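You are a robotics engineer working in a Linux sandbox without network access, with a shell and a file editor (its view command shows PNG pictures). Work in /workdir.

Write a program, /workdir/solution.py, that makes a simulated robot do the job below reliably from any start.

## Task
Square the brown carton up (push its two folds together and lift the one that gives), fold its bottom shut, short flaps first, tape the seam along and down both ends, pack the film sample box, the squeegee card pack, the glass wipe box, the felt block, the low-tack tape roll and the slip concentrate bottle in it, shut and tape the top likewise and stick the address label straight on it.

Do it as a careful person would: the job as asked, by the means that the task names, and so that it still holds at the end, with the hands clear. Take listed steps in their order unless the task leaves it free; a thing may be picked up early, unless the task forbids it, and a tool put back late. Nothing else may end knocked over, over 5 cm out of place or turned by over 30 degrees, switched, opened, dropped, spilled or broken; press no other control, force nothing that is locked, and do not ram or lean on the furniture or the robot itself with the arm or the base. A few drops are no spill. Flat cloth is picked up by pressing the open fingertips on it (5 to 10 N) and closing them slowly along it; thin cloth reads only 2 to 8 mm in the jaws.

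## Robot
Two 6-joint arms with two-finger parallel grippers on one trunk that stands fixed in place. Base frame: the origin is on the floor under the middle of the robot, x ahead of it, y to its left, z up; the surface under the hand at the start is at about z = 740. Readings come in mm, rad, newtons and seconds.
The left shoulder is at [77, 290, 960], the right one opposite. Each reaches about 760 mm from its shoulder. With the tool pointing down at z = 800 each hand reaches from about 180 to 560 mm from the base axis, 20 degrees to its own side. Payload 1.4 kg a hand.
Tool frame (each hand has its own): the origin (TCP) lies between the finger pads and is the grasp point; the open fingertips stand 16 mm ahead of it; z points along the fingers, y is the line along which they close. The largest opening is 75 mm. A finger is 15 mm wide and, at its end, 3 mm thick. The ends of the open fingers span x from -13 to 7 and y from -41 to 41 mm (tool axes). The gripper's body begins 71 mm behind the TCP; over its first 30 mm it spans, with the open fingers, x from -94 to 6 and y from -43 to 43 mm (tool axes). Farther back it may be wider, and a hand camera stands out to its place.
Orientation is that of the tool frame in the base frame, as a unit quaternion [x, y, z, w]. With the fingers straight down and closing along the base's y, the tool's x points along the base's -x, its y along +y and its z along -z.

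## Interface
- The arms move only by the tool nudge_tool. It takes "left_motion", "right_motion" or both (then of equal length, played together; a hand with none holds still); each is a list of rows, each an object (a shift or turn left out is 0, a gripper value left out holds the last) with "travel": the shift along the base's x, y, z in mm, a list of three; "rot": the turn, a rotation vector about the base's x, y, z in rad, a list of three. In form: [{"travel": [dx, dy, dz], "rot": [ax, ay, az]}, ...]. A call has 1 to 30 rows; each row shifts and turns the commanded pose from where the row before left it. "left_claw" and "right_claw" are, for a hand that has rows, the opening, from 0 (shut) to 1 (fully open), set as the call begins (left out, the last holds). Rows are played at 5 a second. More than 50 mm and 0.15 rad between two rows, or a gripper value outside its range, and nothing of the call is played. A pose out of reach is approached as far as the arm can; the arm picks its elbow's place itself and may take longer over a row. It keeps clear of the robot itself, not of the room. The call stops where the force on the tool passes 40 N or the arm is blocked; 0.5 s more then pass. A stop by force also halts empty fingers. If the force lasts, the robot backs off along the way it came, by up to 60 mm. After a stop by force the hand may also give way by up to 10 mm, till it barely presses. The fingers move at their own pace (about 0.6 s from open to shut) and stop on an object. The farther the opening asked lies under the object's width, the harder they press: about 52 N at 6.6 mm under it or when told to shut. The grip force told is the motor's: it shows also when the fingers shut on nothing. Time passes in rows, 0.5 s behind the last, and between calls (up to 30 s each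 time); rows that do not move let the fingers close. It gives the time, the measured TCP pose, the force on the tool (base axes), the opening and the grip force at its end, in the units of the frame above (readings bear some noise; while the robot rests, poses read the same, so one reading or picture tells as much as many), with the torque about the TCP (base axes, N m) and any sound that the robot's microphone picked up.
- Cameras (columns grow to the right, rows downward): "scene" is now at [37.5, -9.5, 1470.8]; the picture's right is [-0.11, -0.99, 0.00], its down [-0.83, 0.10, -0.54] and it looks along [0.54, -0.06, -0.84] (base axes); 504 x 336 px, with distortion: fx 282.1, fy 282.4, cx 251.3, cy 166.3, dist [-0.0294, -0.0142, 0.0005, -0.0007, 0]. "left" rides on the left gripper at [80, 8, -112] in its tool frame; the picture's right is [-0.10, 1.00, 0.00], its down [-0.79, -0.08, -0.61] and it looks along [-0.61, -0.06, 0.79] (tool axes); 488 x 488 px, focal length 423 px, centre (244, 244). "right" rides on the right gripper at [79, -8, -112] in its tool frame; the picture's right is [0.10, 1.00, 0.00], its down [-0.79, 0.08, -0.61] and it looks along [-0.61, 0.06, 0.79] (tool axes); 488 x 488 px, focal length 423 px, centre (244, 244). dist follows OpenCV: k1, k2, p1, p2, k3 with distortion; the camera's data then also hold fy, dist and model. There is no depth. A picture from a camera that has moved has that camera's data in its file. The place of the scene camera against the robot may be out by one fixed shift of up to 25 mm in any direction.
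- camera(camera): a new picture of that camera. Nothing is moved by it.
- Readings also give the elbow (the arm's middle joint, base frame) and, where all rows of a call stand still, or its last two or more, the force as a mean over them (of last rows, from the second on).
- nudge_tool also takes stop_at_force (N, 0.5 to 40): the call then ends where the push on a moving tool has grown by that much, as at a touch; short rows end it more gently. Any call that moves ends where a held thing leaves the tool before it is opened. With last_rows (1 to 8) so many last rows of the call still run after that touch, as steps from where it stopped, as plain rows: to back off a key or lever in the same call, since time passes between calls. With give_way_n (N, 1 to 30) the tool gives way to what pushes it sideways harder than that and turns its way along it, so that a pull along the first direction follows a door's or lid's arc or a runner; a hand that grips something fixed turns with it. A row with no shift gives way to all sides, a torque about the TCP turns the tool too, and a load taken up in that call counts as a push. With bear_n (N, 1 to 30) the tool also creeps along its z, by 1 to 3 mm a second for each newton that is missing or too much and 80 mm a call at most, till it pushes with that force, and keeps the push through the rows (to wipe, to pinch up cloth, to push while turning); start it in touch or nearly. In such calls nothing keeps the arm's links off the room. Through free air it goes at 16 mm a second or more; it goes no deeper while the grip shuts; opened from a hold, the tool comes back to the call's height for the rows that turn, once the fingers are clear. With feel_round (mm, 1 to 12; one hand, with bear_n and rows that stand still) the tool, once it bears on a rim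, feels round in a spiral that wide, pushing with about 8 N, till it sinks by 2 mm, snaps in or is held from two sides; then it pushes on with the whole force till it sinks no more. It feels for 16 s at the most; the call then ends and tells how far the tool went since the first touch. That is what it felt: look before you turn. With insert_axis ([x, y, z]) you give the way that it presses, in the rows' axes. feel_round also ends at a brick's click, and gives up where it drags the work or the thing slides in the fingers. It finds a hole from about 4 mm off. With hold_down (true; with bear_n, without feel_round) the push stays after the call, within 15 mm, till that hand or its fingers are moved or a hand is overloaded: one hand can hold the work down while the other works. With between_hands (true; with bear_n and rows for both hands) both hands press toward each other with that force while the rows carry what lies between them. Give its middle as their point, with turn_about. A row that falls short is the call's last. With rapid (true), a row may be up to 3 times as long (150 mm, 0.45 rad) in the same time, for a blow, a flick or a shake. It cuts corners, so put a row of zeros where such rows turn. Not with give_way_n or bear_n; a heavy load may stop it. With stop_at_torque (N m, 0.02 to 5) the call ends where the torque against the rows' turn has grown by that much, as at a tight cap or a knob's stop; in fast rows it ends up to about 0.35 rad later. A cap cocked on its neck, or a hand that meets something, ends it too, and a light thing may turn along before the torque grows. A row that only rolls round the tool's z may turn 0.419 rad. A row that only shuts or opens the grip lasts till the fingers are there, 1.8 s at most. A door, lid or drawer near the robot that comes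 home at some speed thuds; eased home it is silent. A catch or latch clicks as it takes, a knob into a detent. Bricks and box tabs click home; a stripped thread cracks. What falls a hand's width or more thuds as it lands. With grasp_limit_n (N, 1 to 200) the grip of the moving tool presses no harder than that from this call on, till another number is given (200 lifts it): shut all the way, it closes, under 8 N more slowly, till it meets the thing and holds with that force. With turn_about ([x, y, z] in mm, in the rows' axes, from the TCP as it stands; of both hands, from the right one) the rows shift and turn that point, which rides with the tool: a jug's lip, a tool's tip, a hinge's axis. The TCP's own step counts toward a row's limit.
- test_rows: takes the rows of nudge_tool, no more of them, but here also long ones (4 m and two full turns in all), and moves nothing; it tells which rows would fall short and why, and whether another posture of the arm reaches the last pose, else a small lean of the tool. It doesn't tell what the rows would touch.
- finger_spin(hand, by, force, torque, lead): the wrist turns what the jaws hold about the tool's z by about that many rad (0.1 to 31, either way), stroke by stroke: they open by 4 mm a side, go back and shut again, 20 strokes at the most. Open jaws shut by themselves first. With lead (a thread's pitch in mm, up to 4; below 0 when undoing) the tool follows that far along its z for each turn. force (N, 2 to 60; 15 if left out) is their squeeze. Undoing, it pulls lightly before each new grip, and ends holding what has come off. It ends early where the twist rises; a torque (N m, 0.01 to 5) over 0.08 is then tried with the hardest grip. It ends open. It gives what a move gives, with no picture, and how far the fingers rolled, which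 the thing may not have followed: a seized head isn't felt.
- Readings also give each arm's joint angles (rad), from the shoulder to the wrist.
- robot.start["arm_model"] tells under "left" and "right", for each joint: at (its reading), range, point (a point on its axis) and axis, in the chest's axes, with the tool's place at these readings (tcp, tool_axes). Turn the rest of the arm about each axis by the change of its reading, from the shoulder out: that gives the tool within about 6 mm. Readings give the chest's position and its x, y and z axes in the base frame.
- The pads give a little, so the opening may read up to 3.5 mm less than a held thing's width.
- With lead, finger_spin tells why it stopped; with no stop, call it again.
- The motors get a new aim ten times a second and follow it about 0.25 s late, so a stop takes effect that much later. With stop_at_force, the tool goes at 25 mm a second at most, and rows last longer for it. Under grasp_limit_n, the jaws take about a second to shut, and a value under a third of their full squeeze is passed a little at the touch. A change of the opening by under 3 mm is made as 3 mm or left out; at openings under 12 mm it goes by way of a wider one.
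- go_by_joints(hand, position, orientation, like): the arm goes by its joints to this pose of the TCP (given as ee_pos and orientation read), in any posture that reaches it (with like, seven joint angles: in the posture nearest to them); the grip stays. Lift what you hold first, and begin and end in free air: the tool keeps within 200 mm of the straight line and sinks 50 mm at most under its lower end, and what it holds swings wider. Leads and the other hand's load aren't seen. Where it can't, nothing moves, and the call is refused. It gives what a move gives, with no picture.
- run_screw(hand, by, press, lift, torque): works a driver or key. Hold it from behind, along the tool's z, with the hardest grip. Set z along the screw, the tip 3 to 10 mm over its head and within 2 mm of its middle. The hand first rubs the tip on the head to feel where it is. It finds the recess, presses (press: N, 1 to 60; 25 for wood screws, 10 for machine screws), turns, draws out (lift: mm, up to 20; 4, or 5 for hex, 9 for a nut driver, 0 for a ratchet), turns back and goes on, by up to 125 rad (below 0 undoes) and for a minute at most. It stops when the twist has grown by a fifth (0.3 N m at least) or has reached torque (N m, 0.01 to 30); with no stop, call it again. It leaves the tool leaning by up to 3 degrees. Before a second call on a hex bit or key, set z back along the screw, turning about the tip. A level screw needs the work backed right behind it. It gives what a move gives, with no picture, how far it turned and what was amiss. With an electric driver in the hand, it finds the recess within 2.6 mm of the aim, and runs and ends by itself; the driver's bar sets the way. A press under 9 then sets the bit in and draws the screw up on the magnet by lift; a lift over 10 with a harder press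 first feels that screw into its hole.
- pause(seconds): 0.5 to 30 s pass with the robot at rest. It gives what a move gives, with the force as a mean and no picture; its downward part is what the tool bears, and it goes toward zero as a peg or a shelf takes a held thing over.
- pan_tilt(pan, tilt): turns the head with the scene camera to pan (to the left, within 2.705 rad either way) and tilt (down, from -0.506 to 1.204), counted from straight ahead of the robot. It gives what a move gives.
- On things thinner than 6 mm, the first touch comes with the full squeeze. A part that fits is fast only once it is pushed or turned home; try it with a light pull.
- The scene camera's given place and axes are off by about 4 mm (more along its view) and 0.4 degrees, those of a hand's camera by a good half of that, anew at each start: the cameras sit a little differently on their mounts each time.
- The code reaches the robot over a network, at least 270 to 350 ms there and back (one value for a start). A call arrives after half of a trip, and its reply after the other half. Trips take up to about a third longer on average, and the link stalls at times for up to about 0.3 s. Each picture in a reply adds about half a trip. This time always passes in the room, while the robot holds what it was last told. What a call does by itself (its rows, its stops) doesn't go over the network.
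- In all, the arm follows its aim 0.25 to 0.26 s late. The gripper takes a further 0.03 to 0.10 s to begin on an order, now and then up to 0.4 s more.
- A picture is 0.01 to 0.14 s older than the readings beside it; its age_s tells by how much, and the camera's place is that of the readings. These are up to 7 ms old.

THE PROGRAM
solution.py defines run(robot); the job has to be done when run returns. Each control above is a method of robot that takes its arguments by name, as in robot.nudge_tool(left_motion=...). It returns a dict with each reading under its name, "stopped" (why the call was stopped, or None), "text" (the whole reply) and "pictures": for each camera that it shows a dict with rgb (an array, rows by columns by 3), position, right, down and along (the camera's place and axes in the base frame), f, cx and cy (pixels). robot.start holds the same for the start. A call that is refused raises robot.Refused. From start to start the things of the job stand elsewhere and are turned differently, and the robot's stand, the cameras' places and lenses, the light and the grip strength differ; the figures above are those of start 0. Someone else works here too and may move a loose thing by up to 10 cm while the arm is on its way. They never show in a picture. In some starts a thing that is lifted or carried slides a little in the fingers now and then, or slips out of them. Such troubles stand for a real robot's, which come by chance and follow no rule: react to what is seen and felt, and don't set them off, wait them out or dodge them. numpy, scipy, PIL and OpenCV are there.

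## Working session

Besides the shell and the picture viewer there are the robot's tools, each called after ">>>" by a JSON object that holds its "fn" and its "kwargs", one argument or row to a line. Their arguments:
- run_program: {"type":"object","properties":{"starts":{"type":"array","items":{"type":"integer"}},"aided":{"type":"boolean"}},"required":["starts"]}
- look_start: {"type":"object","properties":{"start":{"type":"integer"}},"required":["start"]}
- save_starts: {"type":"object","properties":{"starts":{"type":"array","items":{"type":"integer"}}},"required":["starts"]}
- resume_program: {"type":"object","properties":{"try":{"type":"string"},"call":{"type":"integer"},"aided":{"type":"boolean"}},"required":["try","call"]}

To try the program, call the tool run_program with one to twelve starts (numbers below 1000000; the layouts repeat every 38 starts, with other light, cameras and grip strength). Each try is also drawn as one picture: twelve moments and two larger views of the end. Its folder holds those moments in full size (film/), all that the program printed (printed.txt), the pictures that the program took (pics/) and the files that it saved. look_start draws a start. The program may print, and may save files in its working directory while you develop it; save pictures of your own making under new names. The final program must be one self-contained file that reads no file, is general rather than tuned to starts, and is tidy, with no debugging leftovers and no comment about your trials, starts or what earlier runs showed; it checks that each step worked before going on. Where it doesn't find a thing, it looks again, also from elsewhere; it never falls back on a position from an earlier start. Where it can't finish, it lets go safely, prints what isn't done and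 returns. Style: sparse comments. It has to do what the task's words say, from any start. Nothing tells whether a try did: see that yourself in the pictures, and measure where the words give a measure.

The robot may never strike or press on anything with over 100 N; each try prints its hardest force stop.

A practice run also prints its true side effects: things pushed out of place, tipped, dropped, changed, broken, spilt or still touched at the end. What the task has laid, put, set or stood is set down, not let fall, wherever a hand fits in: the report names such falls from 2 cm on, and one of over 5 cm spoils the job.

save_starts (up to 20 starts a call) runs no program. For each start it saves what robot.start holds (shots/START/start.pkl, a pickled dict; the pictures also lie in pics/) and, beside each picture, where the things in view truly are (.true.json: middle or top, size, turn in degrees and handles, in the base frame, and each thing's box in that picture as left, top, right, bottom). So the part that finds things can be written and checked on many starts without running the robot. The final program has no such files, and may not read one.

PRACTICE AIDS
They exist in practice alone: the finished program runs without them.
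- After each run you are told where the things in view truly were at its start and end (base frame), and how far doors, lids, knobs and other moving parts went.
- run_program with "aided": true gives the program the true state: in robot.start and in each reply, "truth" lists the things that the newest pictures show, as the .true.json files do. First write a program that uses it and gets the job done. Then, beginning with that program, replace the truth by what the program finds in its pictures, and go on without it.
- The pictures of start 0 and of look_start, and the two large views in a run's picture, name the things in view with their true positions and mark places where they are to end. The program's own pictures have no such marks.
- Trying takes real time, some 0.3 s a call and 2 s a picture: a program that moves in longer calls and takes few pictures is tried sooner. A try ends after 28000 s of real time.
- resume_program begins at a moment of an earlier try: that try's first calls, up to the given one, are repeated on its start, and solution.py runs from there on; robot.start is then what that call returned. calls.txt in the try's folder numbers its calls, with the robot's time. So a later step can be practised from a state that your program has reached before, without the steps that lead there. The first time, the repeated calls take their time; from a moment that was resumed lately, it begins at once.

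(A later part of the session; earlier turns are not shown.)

```bash
cd /workdir && wc -l src/*.py && cat src/tape.py
```

```text
    29 src/base0.py
   336 src/bot.py
    87 src/cam.py
   225 src/dev.py
   178 src/find.py
   252 src/fold.py
   138 src/geom.py
   189 src/job.py
   151 src/label.py
   275 src/pack.py
   120 src/plan.py
   129 src/room.py
   186 src/see.py
    81 src/shapes.py
   296 src/sight.py
   170 src/square.py
   254 src/tape.py
    82 src/turn.py
  3178 total


# ---------------------------------------------------------------- taping

ROLL, ROLLER, ROLLER_RADIUS = vec(38, 9, 0), vec(142, -50, -1), 12.0
GUN_LEVEL = TABLE + 29
GUN_SOLIDS = [((-16, -45, -29), (92, 63, 29)), ((-153, -30, -15), (-16, -8, 15)), ((85, -63, -29), (154, -15, 25))]
GUN_BALLS = np.array([(38 + 30 * math.cos(a), 9 + 30 * math.sin(a), 0, 30) for a in np.arange(6) * math.pi / 3]
                     + [(x, -19, 0, 17) for x in (-140, -110, -80, -50, -25)]
                     + [(x, y, z, 15) for x, y in ((140, -48), (112, -42), (85, -40)) for z in (-14, 12)])
FIRST_GRIP = pose((-68, -19, -6), facing(-EZ, -EX))
WORK_GRIP = pose((-50, -19, -6), facing(-EZ, EX))
END_ROLL, TAIL, LEAN_IN, LEAN_OUT = LENGTH / 2 + BOARD + ROLLER_RADIUS, 58.0, -20.0, 44.0


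def gun_at(S, s, z, lean):
    """The gun with its roller's axis at (s, z) over the seam S and its handle leant forward by lean."""
    x, y = vec(-math.sin(lean), 0, -math.cos(lean)), vec(-math.cos(lean), 0, math.sin(lean))
    return S @ pointed((s, 0, z), np.column_stack([x, y, np.cross(x, y)]), ROLLER)


def gun_balls(grip):
    return np.c_[apply(inv(grip), GUN_BALLS[:, :3]), GUN_BALLS[:, 3]]


def gun_solids(G):
    return [block(G, *corners) for corners in GUN_SOLIDS]


class Taping:
    def gun_lies(self, G):
        self.gun, self.bot.solids['gun'] = G, gun_solids(G)

    def find_gun(self):
        before = place_of(self.gun)
        x = self.confirm('right', lambda x: gun_shape(level(*x, GUN_LEVEL)), gun_colours, before, (6, 6, 0.05))
        if x is not None:
            self.gun_lies(level(*x, GUN_LEVEL))
        return x is not None and norm((x - before) * (1, 1, 100)) < 20

    def gun_merit(self, G, grip):
        return self.bot.merit('right', [G @ grip, shifted(G @ grip, 60 * EZ)], skip=['arm', 'gun', 'table'], opening=60)

    def grip_gun(self, grip):
        """Take the gun by its handle; False if it was not where it should be."""
        b, arm = self.bot, self.bot.arm['right']
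        self.alone('right', shifted(self.gun @ grip, 60 * EZ), claw={'right': 60})
        b.settle('right')
        if not self.find_gun():
            return False
        b.move(right=shifted(self.gun @ grip, 30 * EZ), speed=80)
        b.move(right=self.gun @ grip, speed=80)
        b.settle('right', within=2, tries=1)
        b.move(claw={'right': 0}, rest=3)
        self.note('gun gripped w%.1f' % b.width('right')) #DEV
        if abs(b.width('right') - 21.5) > 3 or norm(b.error('right')) > 10:
            b.move(claw={'right': 60}, rest=2)
            b.move(right=shifted(self.gun @ grip, 60 * EZ))
            return False
        arm.grasp(4.3, apply(inv(grip), (20, 0, 0)), gun_balls(grip), 60)
        self.gun_home = self.gun if self.gun_home is None else self.gun_home
        del b.solids['gun']
        b.move(right=shifted(self.gun @ grip, 45 * EZ), speed=60)
        return True

    def lay_gun(self, G, grip):
        b, arm = self.bot, self.bot.arm['right']
        b.travel(right=shifted(G @ grip, 45 * EZ), speed=160)
        b.move(right=shifted(G @ grip, 22 * EZ), speed=80)
        b.settle('right', within=2.5, tries=1)
        b.move(right=G @ grip, speed=40)
        arm.release()
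        b.move(right=G @ grip, rest=1)
        b.move(claw={'right': 60}, rest=2)
        b.move(right=shifted(G @ grip, 60 * EZ), speed=120)
        self.gun_lies(G)

    def gun_spots(self):
        """Places near the gun's own from which it can be taken the other way round."""
        others = [s for name, group in self.bot.solids.items() if name != 'gun' for s in group]
        for turn, dx, dy in itertools.product(range(35, 96, 10), (-80, -50, -20, 10), (-90, -60, -30, 0, 30)):
            G = shifted(turned(self.gun_home, EZ, rad(turn), apply(self.gun_home, ROLL)), (dx, dy, 0))
            points = beads(gun_solids(G), 25)[:, :3]
            room = min(distances(points, others).min() - 25, self.on_table(points) + 15, self.off_work(gun_solids(G)), 20)
            if room > -5:
                yield min(room, self.gun_merit(G, FIRST_GRIP), self.gun_merit(G, WORK_GRIP)) - 0.03 * (turn + norm((dx + 50, dy + 30))), turn, dx, dy, G

    def take_gun(self):
        """Get the gun into the hand ready for taping, turning it on the table first if need be."""
        for _ in range(8):
            if self.gun_merit(self.gun, WORK_GRIP) > 0:
                if self.grip_gun(WORK_GRIP):
                    return
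            elif self.grip_gun(FIRST_GRIP):
                self.lay_gun(self.choose(self.gun_spots(), 'turn the tape gun', -8)[-1], FIRST_GRIP)
        raise Trouble('could not take the tape gun')

    def return_gun(self):
        for _ in range(5):
            if abs(twist(inv(self.gun_home) @ self.gun) * (1, 1, 1, 150, 150, 150)).max() < 15:
                return
            grip = max((FIRST_GRIP, WORK_GRIP), key=lambda g: min(self.gun_merit(G, g) for G in (self.gun, self.gun_home)))
            if self.grip_gun(grip):
                self.lay_gun(self.gun_home, grip)
                self.find_gun()
        raise Trouble('could not put the tape gun back')

    def seam(self, end):
        """Frame on the shut flaps: x along the seam from right to left, z up."""
        B = self.box.pose
        x = unit(B[:3, 0] * (1, 1, 0))
        x = x * np.sign(x @ (-0.4, 1, 0))
        return pose(apply(B, (0, 0, END[end] * (RIM['front'] + BOARD))), np.column_stack([x, np.cross(EZ, x), EZ]))

    def tape_path(self, S):
        marks = ((-165, -40, LEAN_IN), (-END_ROLL, -TAIL, LEAN_IN), (-END_ROLL, 0, LEAN_IN), (0, 12, 0),
                 (105, 12, LEAN_OUT - 12), (END_ROLL, 10, LEAN_OUT), (END_ROLL, -TAIL, LEAN_OUT), (END_ROLL + 30, -TAIL, LEAN_OUT - 20))
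        return [gun_at(S, s, z, rad(lean)) @ self.gun_grip for s, z, lean in marks]

    def seam_hold(self, S, z):
        return S @ pointed((55, 0, z), leaning(math.pi, rad(40), math.pi))

    def side_hold(self, S):
        """Where the left hand can bear on the carton while the gun goes down the far end."""
        b = self.bot
        gun = b.arm['right'].balls(np.array([b.posture('right', T) for T in self.tape_path(S)[4:]]), 22)
        for s, heading, lean, roll in itertools.product((-60, 0, 60), (90, 120, 150), (35, 55), (180, 120)):
            T = S @ pointed((s, -50, 0), leaning(rad(heading), rad(lean), rad(roll)))
            poses = [shifted(T, 12 * EZ), shifted(T, 45 * EZ)]
            score = b.merit('left', poses, skip=['arm', 'carton'], opening=0)
            if score > 0:
                score = min(score, ball_gaps(gun, b.arm['left'].balls(b.posture('left', T), 0)).min() - 10)
            yield score - 0.02 * (abs(s) + lean), s, heading, lean, roll, T

    def roll_to(self, S, s, z, lean, force, speed=35.0):
        """Run the roller to a place, bearing on the carton with a force given in the seam's axes."""
        b = self.bot
        goal, push = gun_at(S, s, z, rad(lean)) @ self.gun_grip, S[:3, :3] @ force
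        stop = b.move(right=goal, press={'right': push}, speed=speed, spin=0.35, least=3)
        miss = self.roller(S) - (s, 0, z)
        if stop or abs(miss).max() > 17:
            self.rep(S, (s, z)) #DEV
            raise Trouble('the roller has left its track')
        free = np.asarray(force) == 0
        if abs(miss[free]).max() > 3:
            b.move(right=shifted(goal, -S[:3, :3] @ np.clip(miss * free, -10, 10)), speed=30)
        self.rep(S, (s, z)) #DEV

    def roller(self, S):
        return apply(inv(S) @ self.bot.at('right') @ inv(self.gun_grip), ROLLER)

    def glide(self, S, lean, *places, speed=30.0):
        self.bot.move(right=[gun_at(S, s, z, rad(lean)) @ self.gun_grip for s, z in places], speed=speed)

    def tape_shown(self, end):
        """With the hands away, the share of the seam that the tape's deep colour covers, and how far it goes down the left end."""
        self.retire()
        box, view = self.box, self.look('scene')
        closed = box.moved(box.pose, flaps={(wall, end): math.pi / 2 for wall in RIM})
        _, found, closed = self.match(view, closed, False, 40)
        with self.supposing(closed):
            S = self.seam(end)

        def taped(points):
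            return sample(view.coloured(31, 10, 0.64), view.project(apply(S, points))) > 0.6
        along = taped([(s, y, 0) for s in range(-100, 101, 5) for y in (-7, 7)]).mean() * found
        print('   tape shown v%d' % self.shots, found, along, taped([(LENGTH / 2 + BOARD, 0, -z) for z in range(6, 80, 2)]).sum() * 2 + 5) #DEV
        if along > 0.4:
            box.__dict__.update(closed.__dict__)
            self.mind_carton()
        return along, 5 + 2 * taped([(LENGTH / 2 + BOARD, 0, -z) for z in range(6, 80, 2)]).sum()

    def listen(self):
        """Check by ear that tape has come off the roll since last time, and is still whole."""
        heard, self.bot.heard = self.bot.heard, ''
        if 'rip' not in heard or 'snap' in heard:
            raise Trouble('the tape has not taken')

    def tape(self, end):
        """Hold the flaps shut with the left hand and run the tape up the right end, along the seam and down the left end."""
        b, box = self.bot, self.box
        S = self.seam(end)
        b.arm['right'].contact = apply(inv(self.gun_grip), ROLLER)
        self.together(right=self.tape_path(S)[0], left=self.seam_hold(S, 80), claw={'left': 64}, speed=180)
        if self.stirred():
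            raise Trouble('the carton has been moved')
        b.settle('left')
        b.move(left=self.seam_hold(S, 38), speed=60)
        b.move(left=self.seam_hold(S, 20), press={'left': -10 * EZ}, speed=30)
        b.move(left=self.seam_hold(S, 0), press={'left': -16 * EZ}, claw={'left': 26}, speed=18)
        self.note('seam held') #DEV
        box.flaps.update({(wall, end): math.pi / 2 for wall in RIM})
        if b.error('left')[2] > 16 or not self.survey():
            raise Trouble('the flaps do not close')
        self.shot('gun held') #DEV
        self.ck('held') #DEV
        S = self.tape_up(self.seam(end))
        self.tape_along(S)
        self.tape_down(S)

    def tape_up(self, S):
        """Start the tape on the right end; gives the seam's frame as the wall was felt to be."""
        b = self.bot
        self.glide(S, LEAN_IN, (-END_ROLL - 14, -TAIL), speed=60)
        b.settle('right')
        b.heard = ''
        self.roll_to(S, -END_ROLL, -TAIL, LEAN_IN, (0, 0, 0), speed=20)
        self.roll_to(S, -END_ROLL, -TAIL, LEAN_IN, (5.5, 0, 0))
        self.roll_to(S, -END_ROLL, -25, LEAN_IN, (5.5, 0, 0))
        S = S @ pose((self.roller(S)[0] + END_ROLL, 0, 0))
        self.roll_to(S, -END_ROLL, -9, LEAN_IN, (4.5, 0, 0), speed=15)
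        self.roll_to(S, -END_ROLL, -9, LEAN_IN, (0, 0, 0))
        self.listen()
        return S

    def tape_along(self, S):
        b = self.bot
        self.glide(S, LEAN_IN, (-END_ROLL - 3, 8), (-119, 17))
        self.roll_to(S, -103, 15, LEAN_IN, (0, 0, 0), speed=20)
        self.roll_to(S, -102, 12, LEAN_IN, (0, 0, -5))
        self.roll_to(S, -85, 12, LEAN_IN + 3, (0, 0, -6), speed=20)
        self.roll_to(S, -45, 12, -8, (0, 0, -7))
        self.roll_to(S, 8, 12, 0, (0, 0, -9))
        self.listen()
        b.move(press={'left': np.zeros(3)}, least=3)
        b.move(left=shifted(b.aim('left'), S[:3, :3] @ (30, 0, 50)), speed=80)
        b.travel(left=self.aside('left'), claw={'left': 0})
        self.roll_to(S, 60, 12, 18, (0, 0, -7))
        self.roll_to(S, 102, 12, LEAN_OUT - 12, (0, 0, -5.5), speed=25)
        self.listen()

    def tape_down(self, S):
        b = self.bot
        *_, hold = self.choose(self.side_hold(S), 'hold the carton')
        b.travel(left=shifted(hold, 45 * EZ))
        b.move(left=hold, speed=50)
        b.move(press={'left': -15 * EZ}, least=4)
        self.ck('side') #DEV
        self.roll_to(S, 103, 12, LEAN_OUT - 12, (0, 0, 0))
        self.glide(S, LEAN_OUT, (121, 15), (END_ROLL + 4, 6))
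        self.roll_to(S, END_ROLL + 2, -10, LEAN_OUT, (0, 0, 0), speed=20)
        self.roll_to(S, END_ROLL, -10, LEAN_OUT, (-4.5, 0, 0))
        self.roll_to(S, END_ROLL, -TAIL, LEAN_OUT, (-5.5, 0, 0), speed=25)
        self.listen()
        self.ck('down') #DEV
        for lean in (36, 29, 22, 15):
            self.roll_to(S, END_ROLL + 0.4 * (LEAN_OUT - lean), -TAIL, lean, (-3, 0, 0))
            if 'snap' in b.heard:
                break
        self.roll_to(S, END_ROLL + 25, -TAIL, lean, (0, 0, 0))
        b.move(press={'left': np.zeros(3)}, least=3)
        b.move(left=shifted(b.aim('left'), 50 * EZ), right=gun_at(S, END_ROLL + 40, -TAIL + 30, rad(lean)) @ self.gun_grip, speed=60)
        b.arm['right'].contact = TIP
        b.travel(left=self.aside('left'))
```

```bash
cd /workdir && cat src/job.py && cat src/dev.py exp/full.py exp/patch.py
```

```text
# ---------------------------------------------------------------- the job

class Job(Looking, Planning, Squaring, Folding, Taping, Turning, Packing, Labelling):
    def __init__(self, robot):
        self.bot = Bot(robot)
        self.scene_error = np.zeros(6)
        self.goods, self.gun_grip = all_goods(), WORK_GRIP
        self.box = self.gun = self.gun_home = self.label = self.bounds = None
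        self.taped, self.done, self.doubts = set(), [], []
        self.tried, self.attempt = collections.Counter(), 0

    def retire(self):
        b = self.bot
        away = {h: self.aside(h) for h in SIDES if norm(b.aim(h)[:3, 3] - self.aside(h)[:3, 3]) > 40}
        if away:
            self.together(**away)
            for h in away:
                b.rebase(h)

    def stirred(self, by=7.0):
        """Look whether the carton has been moved."""
        before = self.box.moved(self.box.pose)
        if not self.survey():
            self.take_stock()
            return True
        if abs(twist(inv(before.pose) @ self.box.pose) * (1, 1, 1, 120, 120, 120)).max() > by:
            return True
        self.box.__dict__.update(before.__dict__)
        self.mind_carton()
        return False

    def begin(self):
        b = self.bot
        b.solids['unknown'] = [block(np.eye(4), (200, -800, 700), (900, 800, 815))]
        b.solids['poster'] = [block(np.eye(4), (600, -450, TABLE), (950, 450, 1010))]
        b.last = b.robot.pan_tilt(pan=0.0, tilt=1.0)
        b.travel(left=self.aside('left'), right=self.aside('right'), claw={'left': 75, 'right': 75})
        view = self.look('scene')
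        self.bounds = table_bounds(view)
        b.solids['poster'] = spot_poster(view, self.bounds) or b.solids['poster']
        self.find_flat()
        self.calibrate()
        del b.solids['unknown']
        self.take_stock()

    def upper_end(self):
        return next((end for end in END if END[end] * self.box.pose[2, 2] > 0.7), None)

    def square_up(self):
        squeezes = itertools.chain((23, 27), itertools.repeat(30))
        for _ in range(12):
            shear = deg(self.box.shear)
            if shear > 79:
                return
            if shear > 26:
                self.set_square(140)
                continue
            if shear < 10 and norm(self.flat_change(self.flat_goal) * (1, 1, 150)) > 20:
                self.flat_goal = self.flat_spot()
            if shear < 10 and norm(self.flat_change(self.flat_goal) * (1, 1, 150)) > 20:
                self.slide_flat(self.flat_goal)
            else:
                self.open_flat(next(squeezes) if shear < 10 else 14)
        raise Trouble('the carton does not stay square')

    def set_up(self, end, spot):
        """Get the carton to stand on a spot with one end up."""
        for _ in range(8):
            if self.upper_end() == end:
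                return
            if self.upper_end():
                self.lay_down()
            else:
                self.stand_up(end, spot)
        raise Trouble('could not stand the carton up')

    def bring(self, spot, within=20):
        for _ in range(4):
            change = spot - place_of(self.box.pose)
            change[2] = wrap(change[2], math.pi)
            if norm(change * (1, 1, 200)) < within:
                return
            self.move_box(shifted(turned(self.box.pose, EZ, change[2]), (*change[:2], 0)))

    def shut(self, end):
        """Fold the short flaps, then the long ones, so far that they stay in that order."""
        box = self.box
        for _ in range(14):
            self.inspect()
            self.ck('shut ' + end) #DEV
            angle = {wall: deg(box.flaps[wall, end]) for wall in RIM}
            braced = self.taped or max(angle[wall] for wall in SHORT) > 35
            self.bring(self.tape_spot, 35 if braced else 90)
            near, far = sorted(SHORT, key=lambda w: -box.crease(w, end)[1, 3])
            first, second = sorted(LONG, key=lambda w: box.crease(w, end)[0, 3])
            if min(angle[first], angle[second]) > 35:
                return
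            if angle[first] < 35 and angle[far] < 35:
                self.fold_short(far, end, 2)
            elif angle[first] < 35 and angle[far] < 72:
                self.break_crease(far, end, 30 if end == 'top' else 36, 22, 15)
            elif angle[first] < 35 and angle[near] < 35:
                self.fold_short(near, end, 5)
            else:
                self.fold_long(end, near, first, second)
        raise Trouble('the %s flaps do not stay folded' % end)

    def seal(self, end):
        if not self.attempt or self.tape_shown(end)[0] <= 0.4:
            self.shut(end)
        self.bring(self.tape_spot, 25)
        self.take_gun()
        self.ck('gun ' + end) #DEV
        self.tape(end)
        self.lay_gun(self.gun, self.gun_grip)
        along, down = self.tape_shown(end)
        if along < 0.9 or down < 25:
            raise Trouble('the tape does not lie along the whole seam and down the end')
        self.taped.add(end)
        self.mind_carton()

    def steps(self):
        yield 'look round', self.begin
        yield 'plan the work', self.choose_spots
        yield 'make room', self.clear_table
        yield 'square the carton up', self.square_up
        yield 'stand it bottom up', lambda: self.set_up('bottom', self.tape_spot)
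        yield 'fold and tape the bottom', lambda: self.seal('bottom')
        yield 'turn it over', lambda: self.set_up('top', self.pack_spot)
        for good in self.goods:
            yield good.name, lambda good=good: self.pack(good)
        yield 'move it to be taped', lambda: self.bring(self.tape_spot)
        yield 'fold and tape the top', lambda: self.seal('top')
        yield 'put the tape gun back', self.return_gun
        yield 'address label', self.put_label
        yield 'clear the hands', self.retire

    def back_off(self, h):
        b, T = self.bot, self.bot.aim(h)
        outward = unit((T[:3, 3] - self.box.pose[:3, 3]) * (1, 1, 0)) if self.box else -EX
        ways = [shifted(T, up * EZ - back * T[:3, 2] + out * outward) for up, back, out in ((45, 25, 0), (60, 0, 0), (15, 50, 0), (25, 0, 45), (0, 0, 0))]
        b.move(**{h: max(ways, key=lambda U: b.merit(h, [U]) + b.merit(h, [blend(T, U, 0.3)]))}, speed=70)

    def hands_off(self):
        """Stop pushing, back off a little and set down whatever is held."""
        b = self.bot
        with contextlib.suppress(Trouble):
            b.move(**{h: b.at(h) if b.merit(h, [b.at(h)]) > -100 else b.aim(h) for h in SIDES}, press={h: np.zeros(3) for h in SIDES}, least=4)
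        for h, arm in b.arm.items():
            arm.contact = TIP
            with contextlib.suppress(Trouble):
                self.back_off(h)
            if arm.taken:
                T, opening = arm.taken
                with contextlib.suppress(Trouble):
                    b.travel(**{h: shifted(T, 40 * EZ)}, speed=160)
                with contextlib.suppress(Trouble):
                    b.move(**{h: [shifted(T, 40 * EZ), T]}, speed=50)
                arm.release()
                b.move(claw={h: opening}, rest=2)
                self.back_off(h)

    def recover(self):
        self.hands_off()
        self.take_stock() if self.done else self.retire()

    def work(self, until=None):
        """Do the steps in turn, each in several attempts if need be; gives the names of those not done."""
        for name, step in self.steps():
            for self.attempt in range(6 * (name not in self.done)):
                try:
                    if self.attempt:
                        self.recover()
                    step()
                except (Trouble, self.bot.robot.Refused) as why:
                    print('%s: %s' % (name, why))
                    self.troubled(name, why, self.attempt) #DEV
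                else:
                    self.done.append(name)
                    self.tried.clear()
                    self.ck(name) #DEV
                    break
            if name not in self.done:
                self.hands_off()
                break
            if name == until: break #DEV
        return [name for name, _ in self.steps() if name not in self.done]


import time, json, sys, pickle
np.set_printoptions(precision=1, suppress=True, linewidth=200)
T0 = time.time()
QUIET = [False]
def _log(self, hands):
    L = self.last
    for h in hands:
        if QUIET[0]: break
        T = self.at(h); a = self.aim(h)
        print('  [%.1f] %s p%s e%s r%s F%s w%.1f' % (L['time_s'], h[0], T[:3, 3].round(0).astype(int), (T[:3, 3] - a[:3, 3]).round(1), np.degrees(rotvec(T @ inv(a))).round(0).astype(int), self.push(h), L[h + '_width']))
    extra = [l for l in L['text'].split('\n') if not any(l.startswith(k) for k in ('time_s', 'left_', 'right_', 'chest', 'head pan', 'left joints', 'right joints'))]
    extra = [l for l in extra if l and not l.startswith('stops so far')]
    if VERBOSE[0] > 1: print('RAW', ' '.join('%s lead %s F%s' % (h[0], (self.arm[h].sent[:3, 3] - self.reading(h)[:3, 3]).round(), L[h + '_contact_force']) for h in SIDES))
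    for h, arm in self.arm.items():
        T = things(L); arm.__dict__.setdefault('rel', None)
        if not arm.taken or not len(arm.holds): arm.rel = None; continue
        c = [(norm(vec(*x['centre']) - self.at(h)[:3, 3]), n) for n, x in T.items() if 'centre' in x and (n == 'red tape gun' if h == 'right' else n in [g.name for g in all_goods()])]
        if c and min(c)[0] < 110:
            x = T[min(c)[1]]; p = apply(inv(self.at(h)), apply(GAUGE[0], x['centre']))
            if arm.rel is not None and norm(p - arm.rel) > 3.5: print('   INHAND [%.1f]' % L['time_s'], min(c)[1][:8], arm.rel.round(), '->', p.round(), 'w%.1f' % self.width(h))
            if arm.rel is None or norm(p - arm.rel) > 3.5: arm.rel = p
    if L['stopped'] or extra: print('   >> [%.1f]' % L['time_s'], ' / '.join(extra)[:300])
Bot.log = _log
GAUGE = [np.eye(4)]
def things(r):
    t = r.get('truth') or []
    t = t['things'] if isinstance(t, dict) else t
    return {x['name']: x for x in t}
def snap(b, cam='scene', note='', show='carton'):
    r = b.robot.camera(camera=cam)
    T = things(r); o = []
    for n, x in T.items():
        if any(k in n for k in show.split(',')) and 'inside' not in n:
            n = n.replace('brown carton ', '').replace(' flap', '').replace('bottom', 'B').replace('top', 'T')
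            if 'now' in x: o.append('%s %d' % (n, x['now']) + (' c%s' % [int(a) for a in x['centre']] if 'wall' in n else ''))
            else: o.append('%s %s y%d t%d' % (n, [int(a) for a in x['centre']], x['yaw'], x['tilt']))
    print('SNAP', cam, note, 'wall %.0f' % (time.time() - T0), '; '.join(o))
    return r
NCALL = [0]
class Counted:
    def __init__(s, r): s.r = r; s.start = r.start; s.Refused = r.Refused
    def __getattr__(s, n):
        f = getattr(s.r, n)
        def g(**k):
            NCALL[0] += 1
            return f(**k)
        return g
def devbot(robot, start=None):
    import os
    robot = Counted(robot)
    b = Bot(robot); S = robot.start
    if robot.start['time_s'] > 0:
        import glob
        c = []
        for f in glob.glob('/workdir/ck/%s_*.pkl' % start):
            t, x = map(float, os.path.basename(f)[:-4].split('_')[1:3])
            if -0.3 < S['time_s'] - t < 1.6 and abs(x - S['left_ee_pos'][0]) < 1.5: c.append((-os.path.getmtime(f), f))
        key = min(c)[1][9:]
        b.arm, b.memo = pickle.load(open('/workdir/' + key, 'rb'))
        b.arm = {h: Arm.__new__(Arm) for h in SIDES} if False else {h: _arm(d) for h, d in b.arm.items()}
    else:
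        b.memo = {}
        S = pickle.load(open('/workdir/v/skew.pkl', 'rb'))
        for h in SIDES:
            b.arm[h].skew = S[str(start), h]; b.resync(h)
    b.start = start; b.solids = b.memo.setdefault('solids', {})
    return b
def _arm(d):
    a = Arm.__new__(Arm); a.opening, a.holds = 0.0, np.zeros((0, 4)); a.__dict__.update(d); return a
def ck(b, note=''):
    L = b.last
    pickle.dump(({h: a.__dict__ for h, a in b.arm.items()}, b.memo), open('/workdir/ck/%s_%.1f_%.1f.pkl' % (b.start, L['time_s'], L['left_ee_pos'][0]), 'wb'))
    print('CK', note, L['time_s'], 'call +%d' % NCALL[0])
def tip(p, R): return pose(np.asarray(p, float) - R @ vec(0, 0, 16), R)
def live(b, keys='wall'):
    T = things(b.last); o = []
    for n, x in T.items():
        if any(k in n for k in keys.split(',')) and 'inside' not in n:
            n = n.replace('brown carton ', '').replace(' flap', '').replace('bottom', 'B').replace('top', 'T')
            if 'now' in x: o.append('%s %d' % (n, x['now']) + (' c%s' % [int(a) for a in x['centre']] if 'wall' in n else ''))
            else: o.append('%s %s y%d t%d' % (n, [int(a) for a in x['centre']], x['yaw'], x['tilt']))
    return '; '.join(o)
def true_carton(r):
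    T = things(r); i = T['brown carton inside']
    return i
CAM = {'left': pose((80, 8, -112), np.column_stack([unit([-0.10, 1, 0]), unit(np.cross([-0.61, -0.06, 0.79], [-0.10, 1, 0])), unit([-0.61, -0.06, 0.79])])),
       'right': pose((79, -8, -112), np.column_stack([unit([0.10, 1, 0]), unit(np.cross([-0.61, 0.06, 0.79], [0.10, 1, 0])), unit([-0.61, 0.06, 0.79])]))}
def look(h, target, d, dist, up):
    """tool pose so that the camera looks along d at target; 'up' = where picture top points"""
    d = unit(d); y = -unit(np.asarray(up, float) - d * np.dot(up, d)); C = pose(np.asarray(target, float) - d * dist, np.column_stack([np.cross(y, d), y, d]))
    U, _, V = np.linalg.svd(CAM[h][:3, :3])
    return C @ turned(np.eye(4), EX, rad(-6)) @ inv(pose(CAM[h][:3, 3], U @ V))
def save_view(b, h, name):
    r = b.robot.camera(camera=h); p = dict(r['pictures'][h]); v = View(p)
    if h in SIDES: P = b.at(h) @ inv(b.reading(h)) @ v.pose @ small(b.arm[h].skew[16:22])
    else: P = v.pose
    pickle.dump((p, P, {k: b.at(k) for k in SIDES}, things(r)), open(name + '.pkl', 'wb'))
    return r
def gun_true(r):
    g = [x for n, x in things(r).items() if 'gun' in n]
    return pose(g[0]['centre'], rot(EZ, rad(g[0]['yaw']))) if g else None
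def gunpose(B, s, z, lam):
    x = vec(-math.sin(lam), 0, -math.cos(lam)); y = vec(-math.cos(lam), 0, math.sin(lam)); R = np.column_stack([x, y, np.cross(x, y)])
    return B @ pose(vec(s, 0, z) - R @ vec(142, -50, 0), R)
def extra(b):
    return [l for l in b.last['text'].split('\n') if not any(l.startswith(k) for k in ('time_s', 'left_', 'right_', 'chest', 'head pan', 'left joints', 'right joints'))]
def box_true(r):
    """box frame: x to right wall, z to top, y to front wall; shear angle"""
    T = things(r); w = [x['now'] for n, x in T.items() if n.endswith(('left wall', 'right wall'))] + [180 - x['now'] for n, x in T.items() if n.endswith('back wall')]
    th = rad(np.mean(w)) if w else rad(88); c, s = 75 * math.cos(th), 75 * math.sin(th)
    M = dict(front=(-c, s + 1.75), back=(c, -s - 1.75), left=(-111.75, 0), right=(111.75, 0)); P = []; Q = []
    for n, x in T.items():
        k = n.split()[2:]
        if n == 'brown carton': P.append((*M['front'], 0)); Q.append(x['centre'])
        elif n == 'brown carton inside': P.append((-c, s - 74.2, -45)); Q.append(x['top'])
        elif n.startswith('brown') and k[-1] == 'wall': P.append((*M[k[0]], 0)); Q.append(x['centre'])
        elif n.startswith('brown') and k[-1] == 'flap':
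            P.append((*M[k[0]], (50.5 if k[0] in ('front', 'back') else 46.8) * (1 if k[1] == 'top' else -1))); Q.append(x['pivot'])
    if len(P) < 3: return None, th
    P, Q = np.array(P), np.array(Q); U, S, V = np.linalg.svd((Q - Q.mean(0)).T @ (P - P.mean(0)))
    if S[1] < 500: return None, th
    R = U @ np.diag([1, 1, np.linalg.det(U @ V)]) @ V
    return pose(Q.mean(0) - R @ P.mean(0), R), th
def boxline(b, r=None):
    r = r or b.last; B, th = box_true(r)
    f = ' '.join('%s%s%d' % (n.split()[2][0].upper(), n.split()[3][0], x['now']) for n, x in sorted(things(r).items(), key=lambda a: a[0].split()[::-1]) if n.endswith('flap') and abs(x['now']) >= 2)
    if B is None: return 'nobox ' + f
    return 'box %d,%d,%d yaw%.0f%s sh%.0f %s' % (*B[:3, 3], deg(math.atan2(B[1, 0], B[0, 0])), (' z%.2f,%.2f,%.2f' % tuple(B[:3, 2])) * int(abs(B[2, 2]) < 0.9995), deg(th), f)
def state(b, note=''):
    print(note, '%.0fs' % b.last['time_s'], boxline(b), '|', ' '.join('%s e%d,%d,%d F%d,%d,%d' % (h[0], *b.error(h).round(), *b.push(h).round()) for h in SIDES), b.last['stopped'] or '')
def scene(b):
    r = b.robot.camera(camera='scene'); b.last = {**b.last, 'truth': r.get('truth')}; return r

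def true_world(b, start=None):
    T = {}
    for c in ('scene', 'left', 'right'): T.update({x['name']: x for x in json.load(open('/workdir/shots/%d/pics/000_%s.true.json' % (b.start, c)))['things']})
    T.update(things(b.last))
    for n, x in T.items():
        if 'size' in x and 'centre' in x and not n.startswith('brown'):
            b.solids[n] = [(pose(x['centre'], rot(EZ, rad(x['yaw']))), vec(*x['size']) / 2)]
    if b.start == 15:
        b.solids['poster'] = [block(np.eye(4), (720, -180, 740), (950, 240, 1010))]
        b.solids.setdefault('label feeder', [block(pose((656, -285, 777)), (-85, -60, -37), (60, 60, 40))])
        b.solids.setdefault('red tape gun', [(pose((475, -390, 769)), vec(160, 70, 29))])
    see_box(b)
def see_box(b):
    B, th = box_true(b.last)
    if B is not None:
        T = things(b.last); A = b.memo.setdefault('flaps', {})
        A.update({tuple(n.split()[2:4]): rad(x['now']) for n, x in T.items() if n.endswith('flap')})
        c = Carton(B, th); c.flaps.update(A); b.solids['carton'] = c.solids()
    return B, th

VERBOSE = [0]
import builtins
LOG = []
def print(*a, **k):
    if __name__ == '__main__' or 'Fake' in globals(): return builtins.print(*a, **k)
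    if not LOG: LOG.append(open('log.txt', 'w'))
    builtins.print(*a, **k, file=LOG[0], flush=True)
class DevJob(Job):
    def __init__(s, robot):
        s.fake = type(robot).__name__ == 'Fake'; QUIET[0] = True
        robot = robot if s.fake else Counted(robot)
        Job.__init__(s, robot); s.gauge = np.eye(4); s.shots = 0; s.T = {}
        S = robot.start
        if s.fake: return robot.setup(s)
        if S['time_s'] > 0:
            import glob, os
            c = []
            for f in glob.glob('/workdir/runs/*/ck_*.pkl'):
                t, x, y = map(float, os.path.basename(f)[:-4].split('_')[1:4])
                if -0.5 < S['time_s'] - t < 15 and abs(x - S['left_joint angles'][0]) < 0.01 and abs(y - S['right_ee_pos'][0]) < 1.5: c.append((abs(S['time_s'] - t) // 2, -os.path.getmtime(f), f))
            print('resume', min(c)[2]); s.restore(min(c)[2])
    def restore(s, f):
        d = pickle.load(open(f, 'rb')); b = s.bot
        for h in SIDES: b.arm[h].__dict__.update(d['arm'][h])
        b.solids = d['solids']; s.__dict__.update(d['job']); s.box = Carton(None, 0); s.box.__dict__.update(d['box']); s.mind_carton(); GAUGE[0] = s.gauge
        for g, e in zip(s.goods, d['goods']): g.pose = e['pose']; g.__dict__.update({k: v for k, v in e.items() if k not in g.__dict__})
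    def ck(s, t=''):
        if s.fake: return print('CK', t, '%.0fs' % s.bot.last['time_s'], 'cpu %.0f' % time.process_time())
        b = s.bot; L = b.last
        d = dict(arm={h: a.__dict__ for h, a in b.arm.items()}, solids=b.solids, box=s.box.__dict__, goods=[g.__dict__ for g in s.goods], job={k: v for k, v in s.__dict__.items() if k not in ('bot', 'box', 'goods', 'fake', 'shots')})
        pickle.dump(d, open('ck_%.1f_%.3f_%.1f_%s.pkl' % (L['time_s'], L['left_joint angles'][0], L['right_ee_pos'][0], t.replace(' ', '-')), 'wb'))
        print('CK', t, '%.0fs' % L['time_s'], 'call +%d' % NCALL[0], 'cpu %.0f' % time.process_time())
    def saw(s, name, v):
        if s.fake: return
        s.shots += 1; s.T.update(things(s.bot.last))
        pickle.dump(dict(rgb=v.rgb.astype(np.uint8), open=np.packbits(v.open > 0), pose=v.pose, focal=v.focal, centre=v.centre, dist=v.dist, truth=things(s.bot.last), gauge=s.gauge, name=name,
                         box=s.box and dict(s.box.__dict__), taped=s.taped, at={h: s.bot.at(h) for h in SIDES}, w={h: s.bot.width(h) for h in SIDES}, gun=s.gun), open('v%03d.pkl' % s.shots, 'wb'))
    def calibrated(s, S):
        c = s.T.get('brown carton'); print('cal', [round(e.left) for _, _, e in S], s.scene_error[:3], len(s.places))
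        if c:
            t = level(*c['centre'][:2], rad(c['yaw'])) @ pose((75, 0, 0)); m = place_of(s.box.pose)
            s.gauge = pose(np.r_[m[:2] - t[:2, 3], 0]); GAUGE[0] = s.gauge; print('gauge', s.gauge[:2, 3], deg(wrap(m[2] - rad(c['yaw']))))
    def truebox(s):
        B, th = box_true(s.bot.last)
        return (None, th) if B is None else (s.gauge @ B, th)
    def surveyed(s, v, box, share, cov, sup):
        B, th = s.truebox(); o = 'survey v%d %.0fs %.2f %.2f %d at %d,%d,%d y%d sh%d' % (s.shots, s.bot.last['time_s'], share, cov, sup, *box.pose[:3, 3], deg(heading_of(box.pose[:3, 0])), deg(box.shear))
        T = things(s.bot.last); fl = {k: deg(a) for k, a in box.flaps.items()}
        if B is not None: o += ' | err %s r%s sh%.0f' % ((box.pose[:3, 3] - B[:3, 3]).round().astype(int), np.degrees(rotvec(box.pose @ inv(B))).round().astype(int), deg(box.shear - th))
        for k, a in fl.items():
            x = T.get('brown carton %s %s flap' % k)
            if k[1] not in s.taped and (abs(a) > 4 or x and abs(x['now']) > 4): o += ' %s%s%d/%s' % (k[0][0].upper(), k[1][0], a, '%d' % x['now'] if x else '?')
        print(o)
    def confirmed(s, v, parts, share, cov): print('   confirm v%d %.2f %.2f' % (s.shots, share, cov), np.concatenate(corners_of(parts)).mean(0).round())
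    def stocked(s, g, P, v):
        x = s.T.get(g.name)
        print('   stock v%d' % s.shots, g.name[:5], '%.2f' % v.score, 'MISSING' if P is None else P[:2, 3].round().astype(int), '' if P is None or not x else 'err %s %.0f' % ((P[:2, 3] - apply(s.gauge, x['centre'])[:2]).round(), 0 if g.is_round else deg(wrap(heading_of(P[:3, 0]) - rad(x['yaw']), math.pi))))
    def rep(s, S, t):
        if not s.fake: print('  roll', t, s.roller(S).round(0), 'F', (s.bot.push('right') @ S[:3, :3]).round(0), boxline(s.bot)[:22])
    def tipnote(s): s.note('tips')
    def shot(s, t, h='right'):
        if s.fake: return
        b = s.bot; s.look(h); print('   ' + t, 'v%d' % s.shots, 'w', b.width(h))
    def note(s, t):
        if not s.fake: state(s.bot, '   ' + t + ''.join(' %s%s' % (h[0], np.round(s.bot.last[h + '_contact_force']).astype(int)) for h in SIDES) * VERBOSE[0])
    def troubled(s, name, why, attempt):
        if s.fake: raise why
        builtins.print('TROUBLE %.0fs' % s.bot.last['time_s'], name, str(why)[:90]); s.ck('trouble')
        if attempt >= MAXTRY[0]: raise RuntimeError('too many')
MAXTRY = [3]
UNTIL=None
def run(robot):
    j=DevJob(robot)
    if j.done: patch(j)
    try:
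        left=j.work(getattr(robot,'until',None) if j.fake else UNTIL)
        if not j.fake: builtins.print('left:',left[:2]); after(j)
    except Exception as e:
        if j.fake: raise
        import traceback; print(traceback.format_exc()[-700:]); builtins.print('FAILED after', j.done[-1:], repr(e)[:100])
def patch(j): pass
def after(j): pass
```

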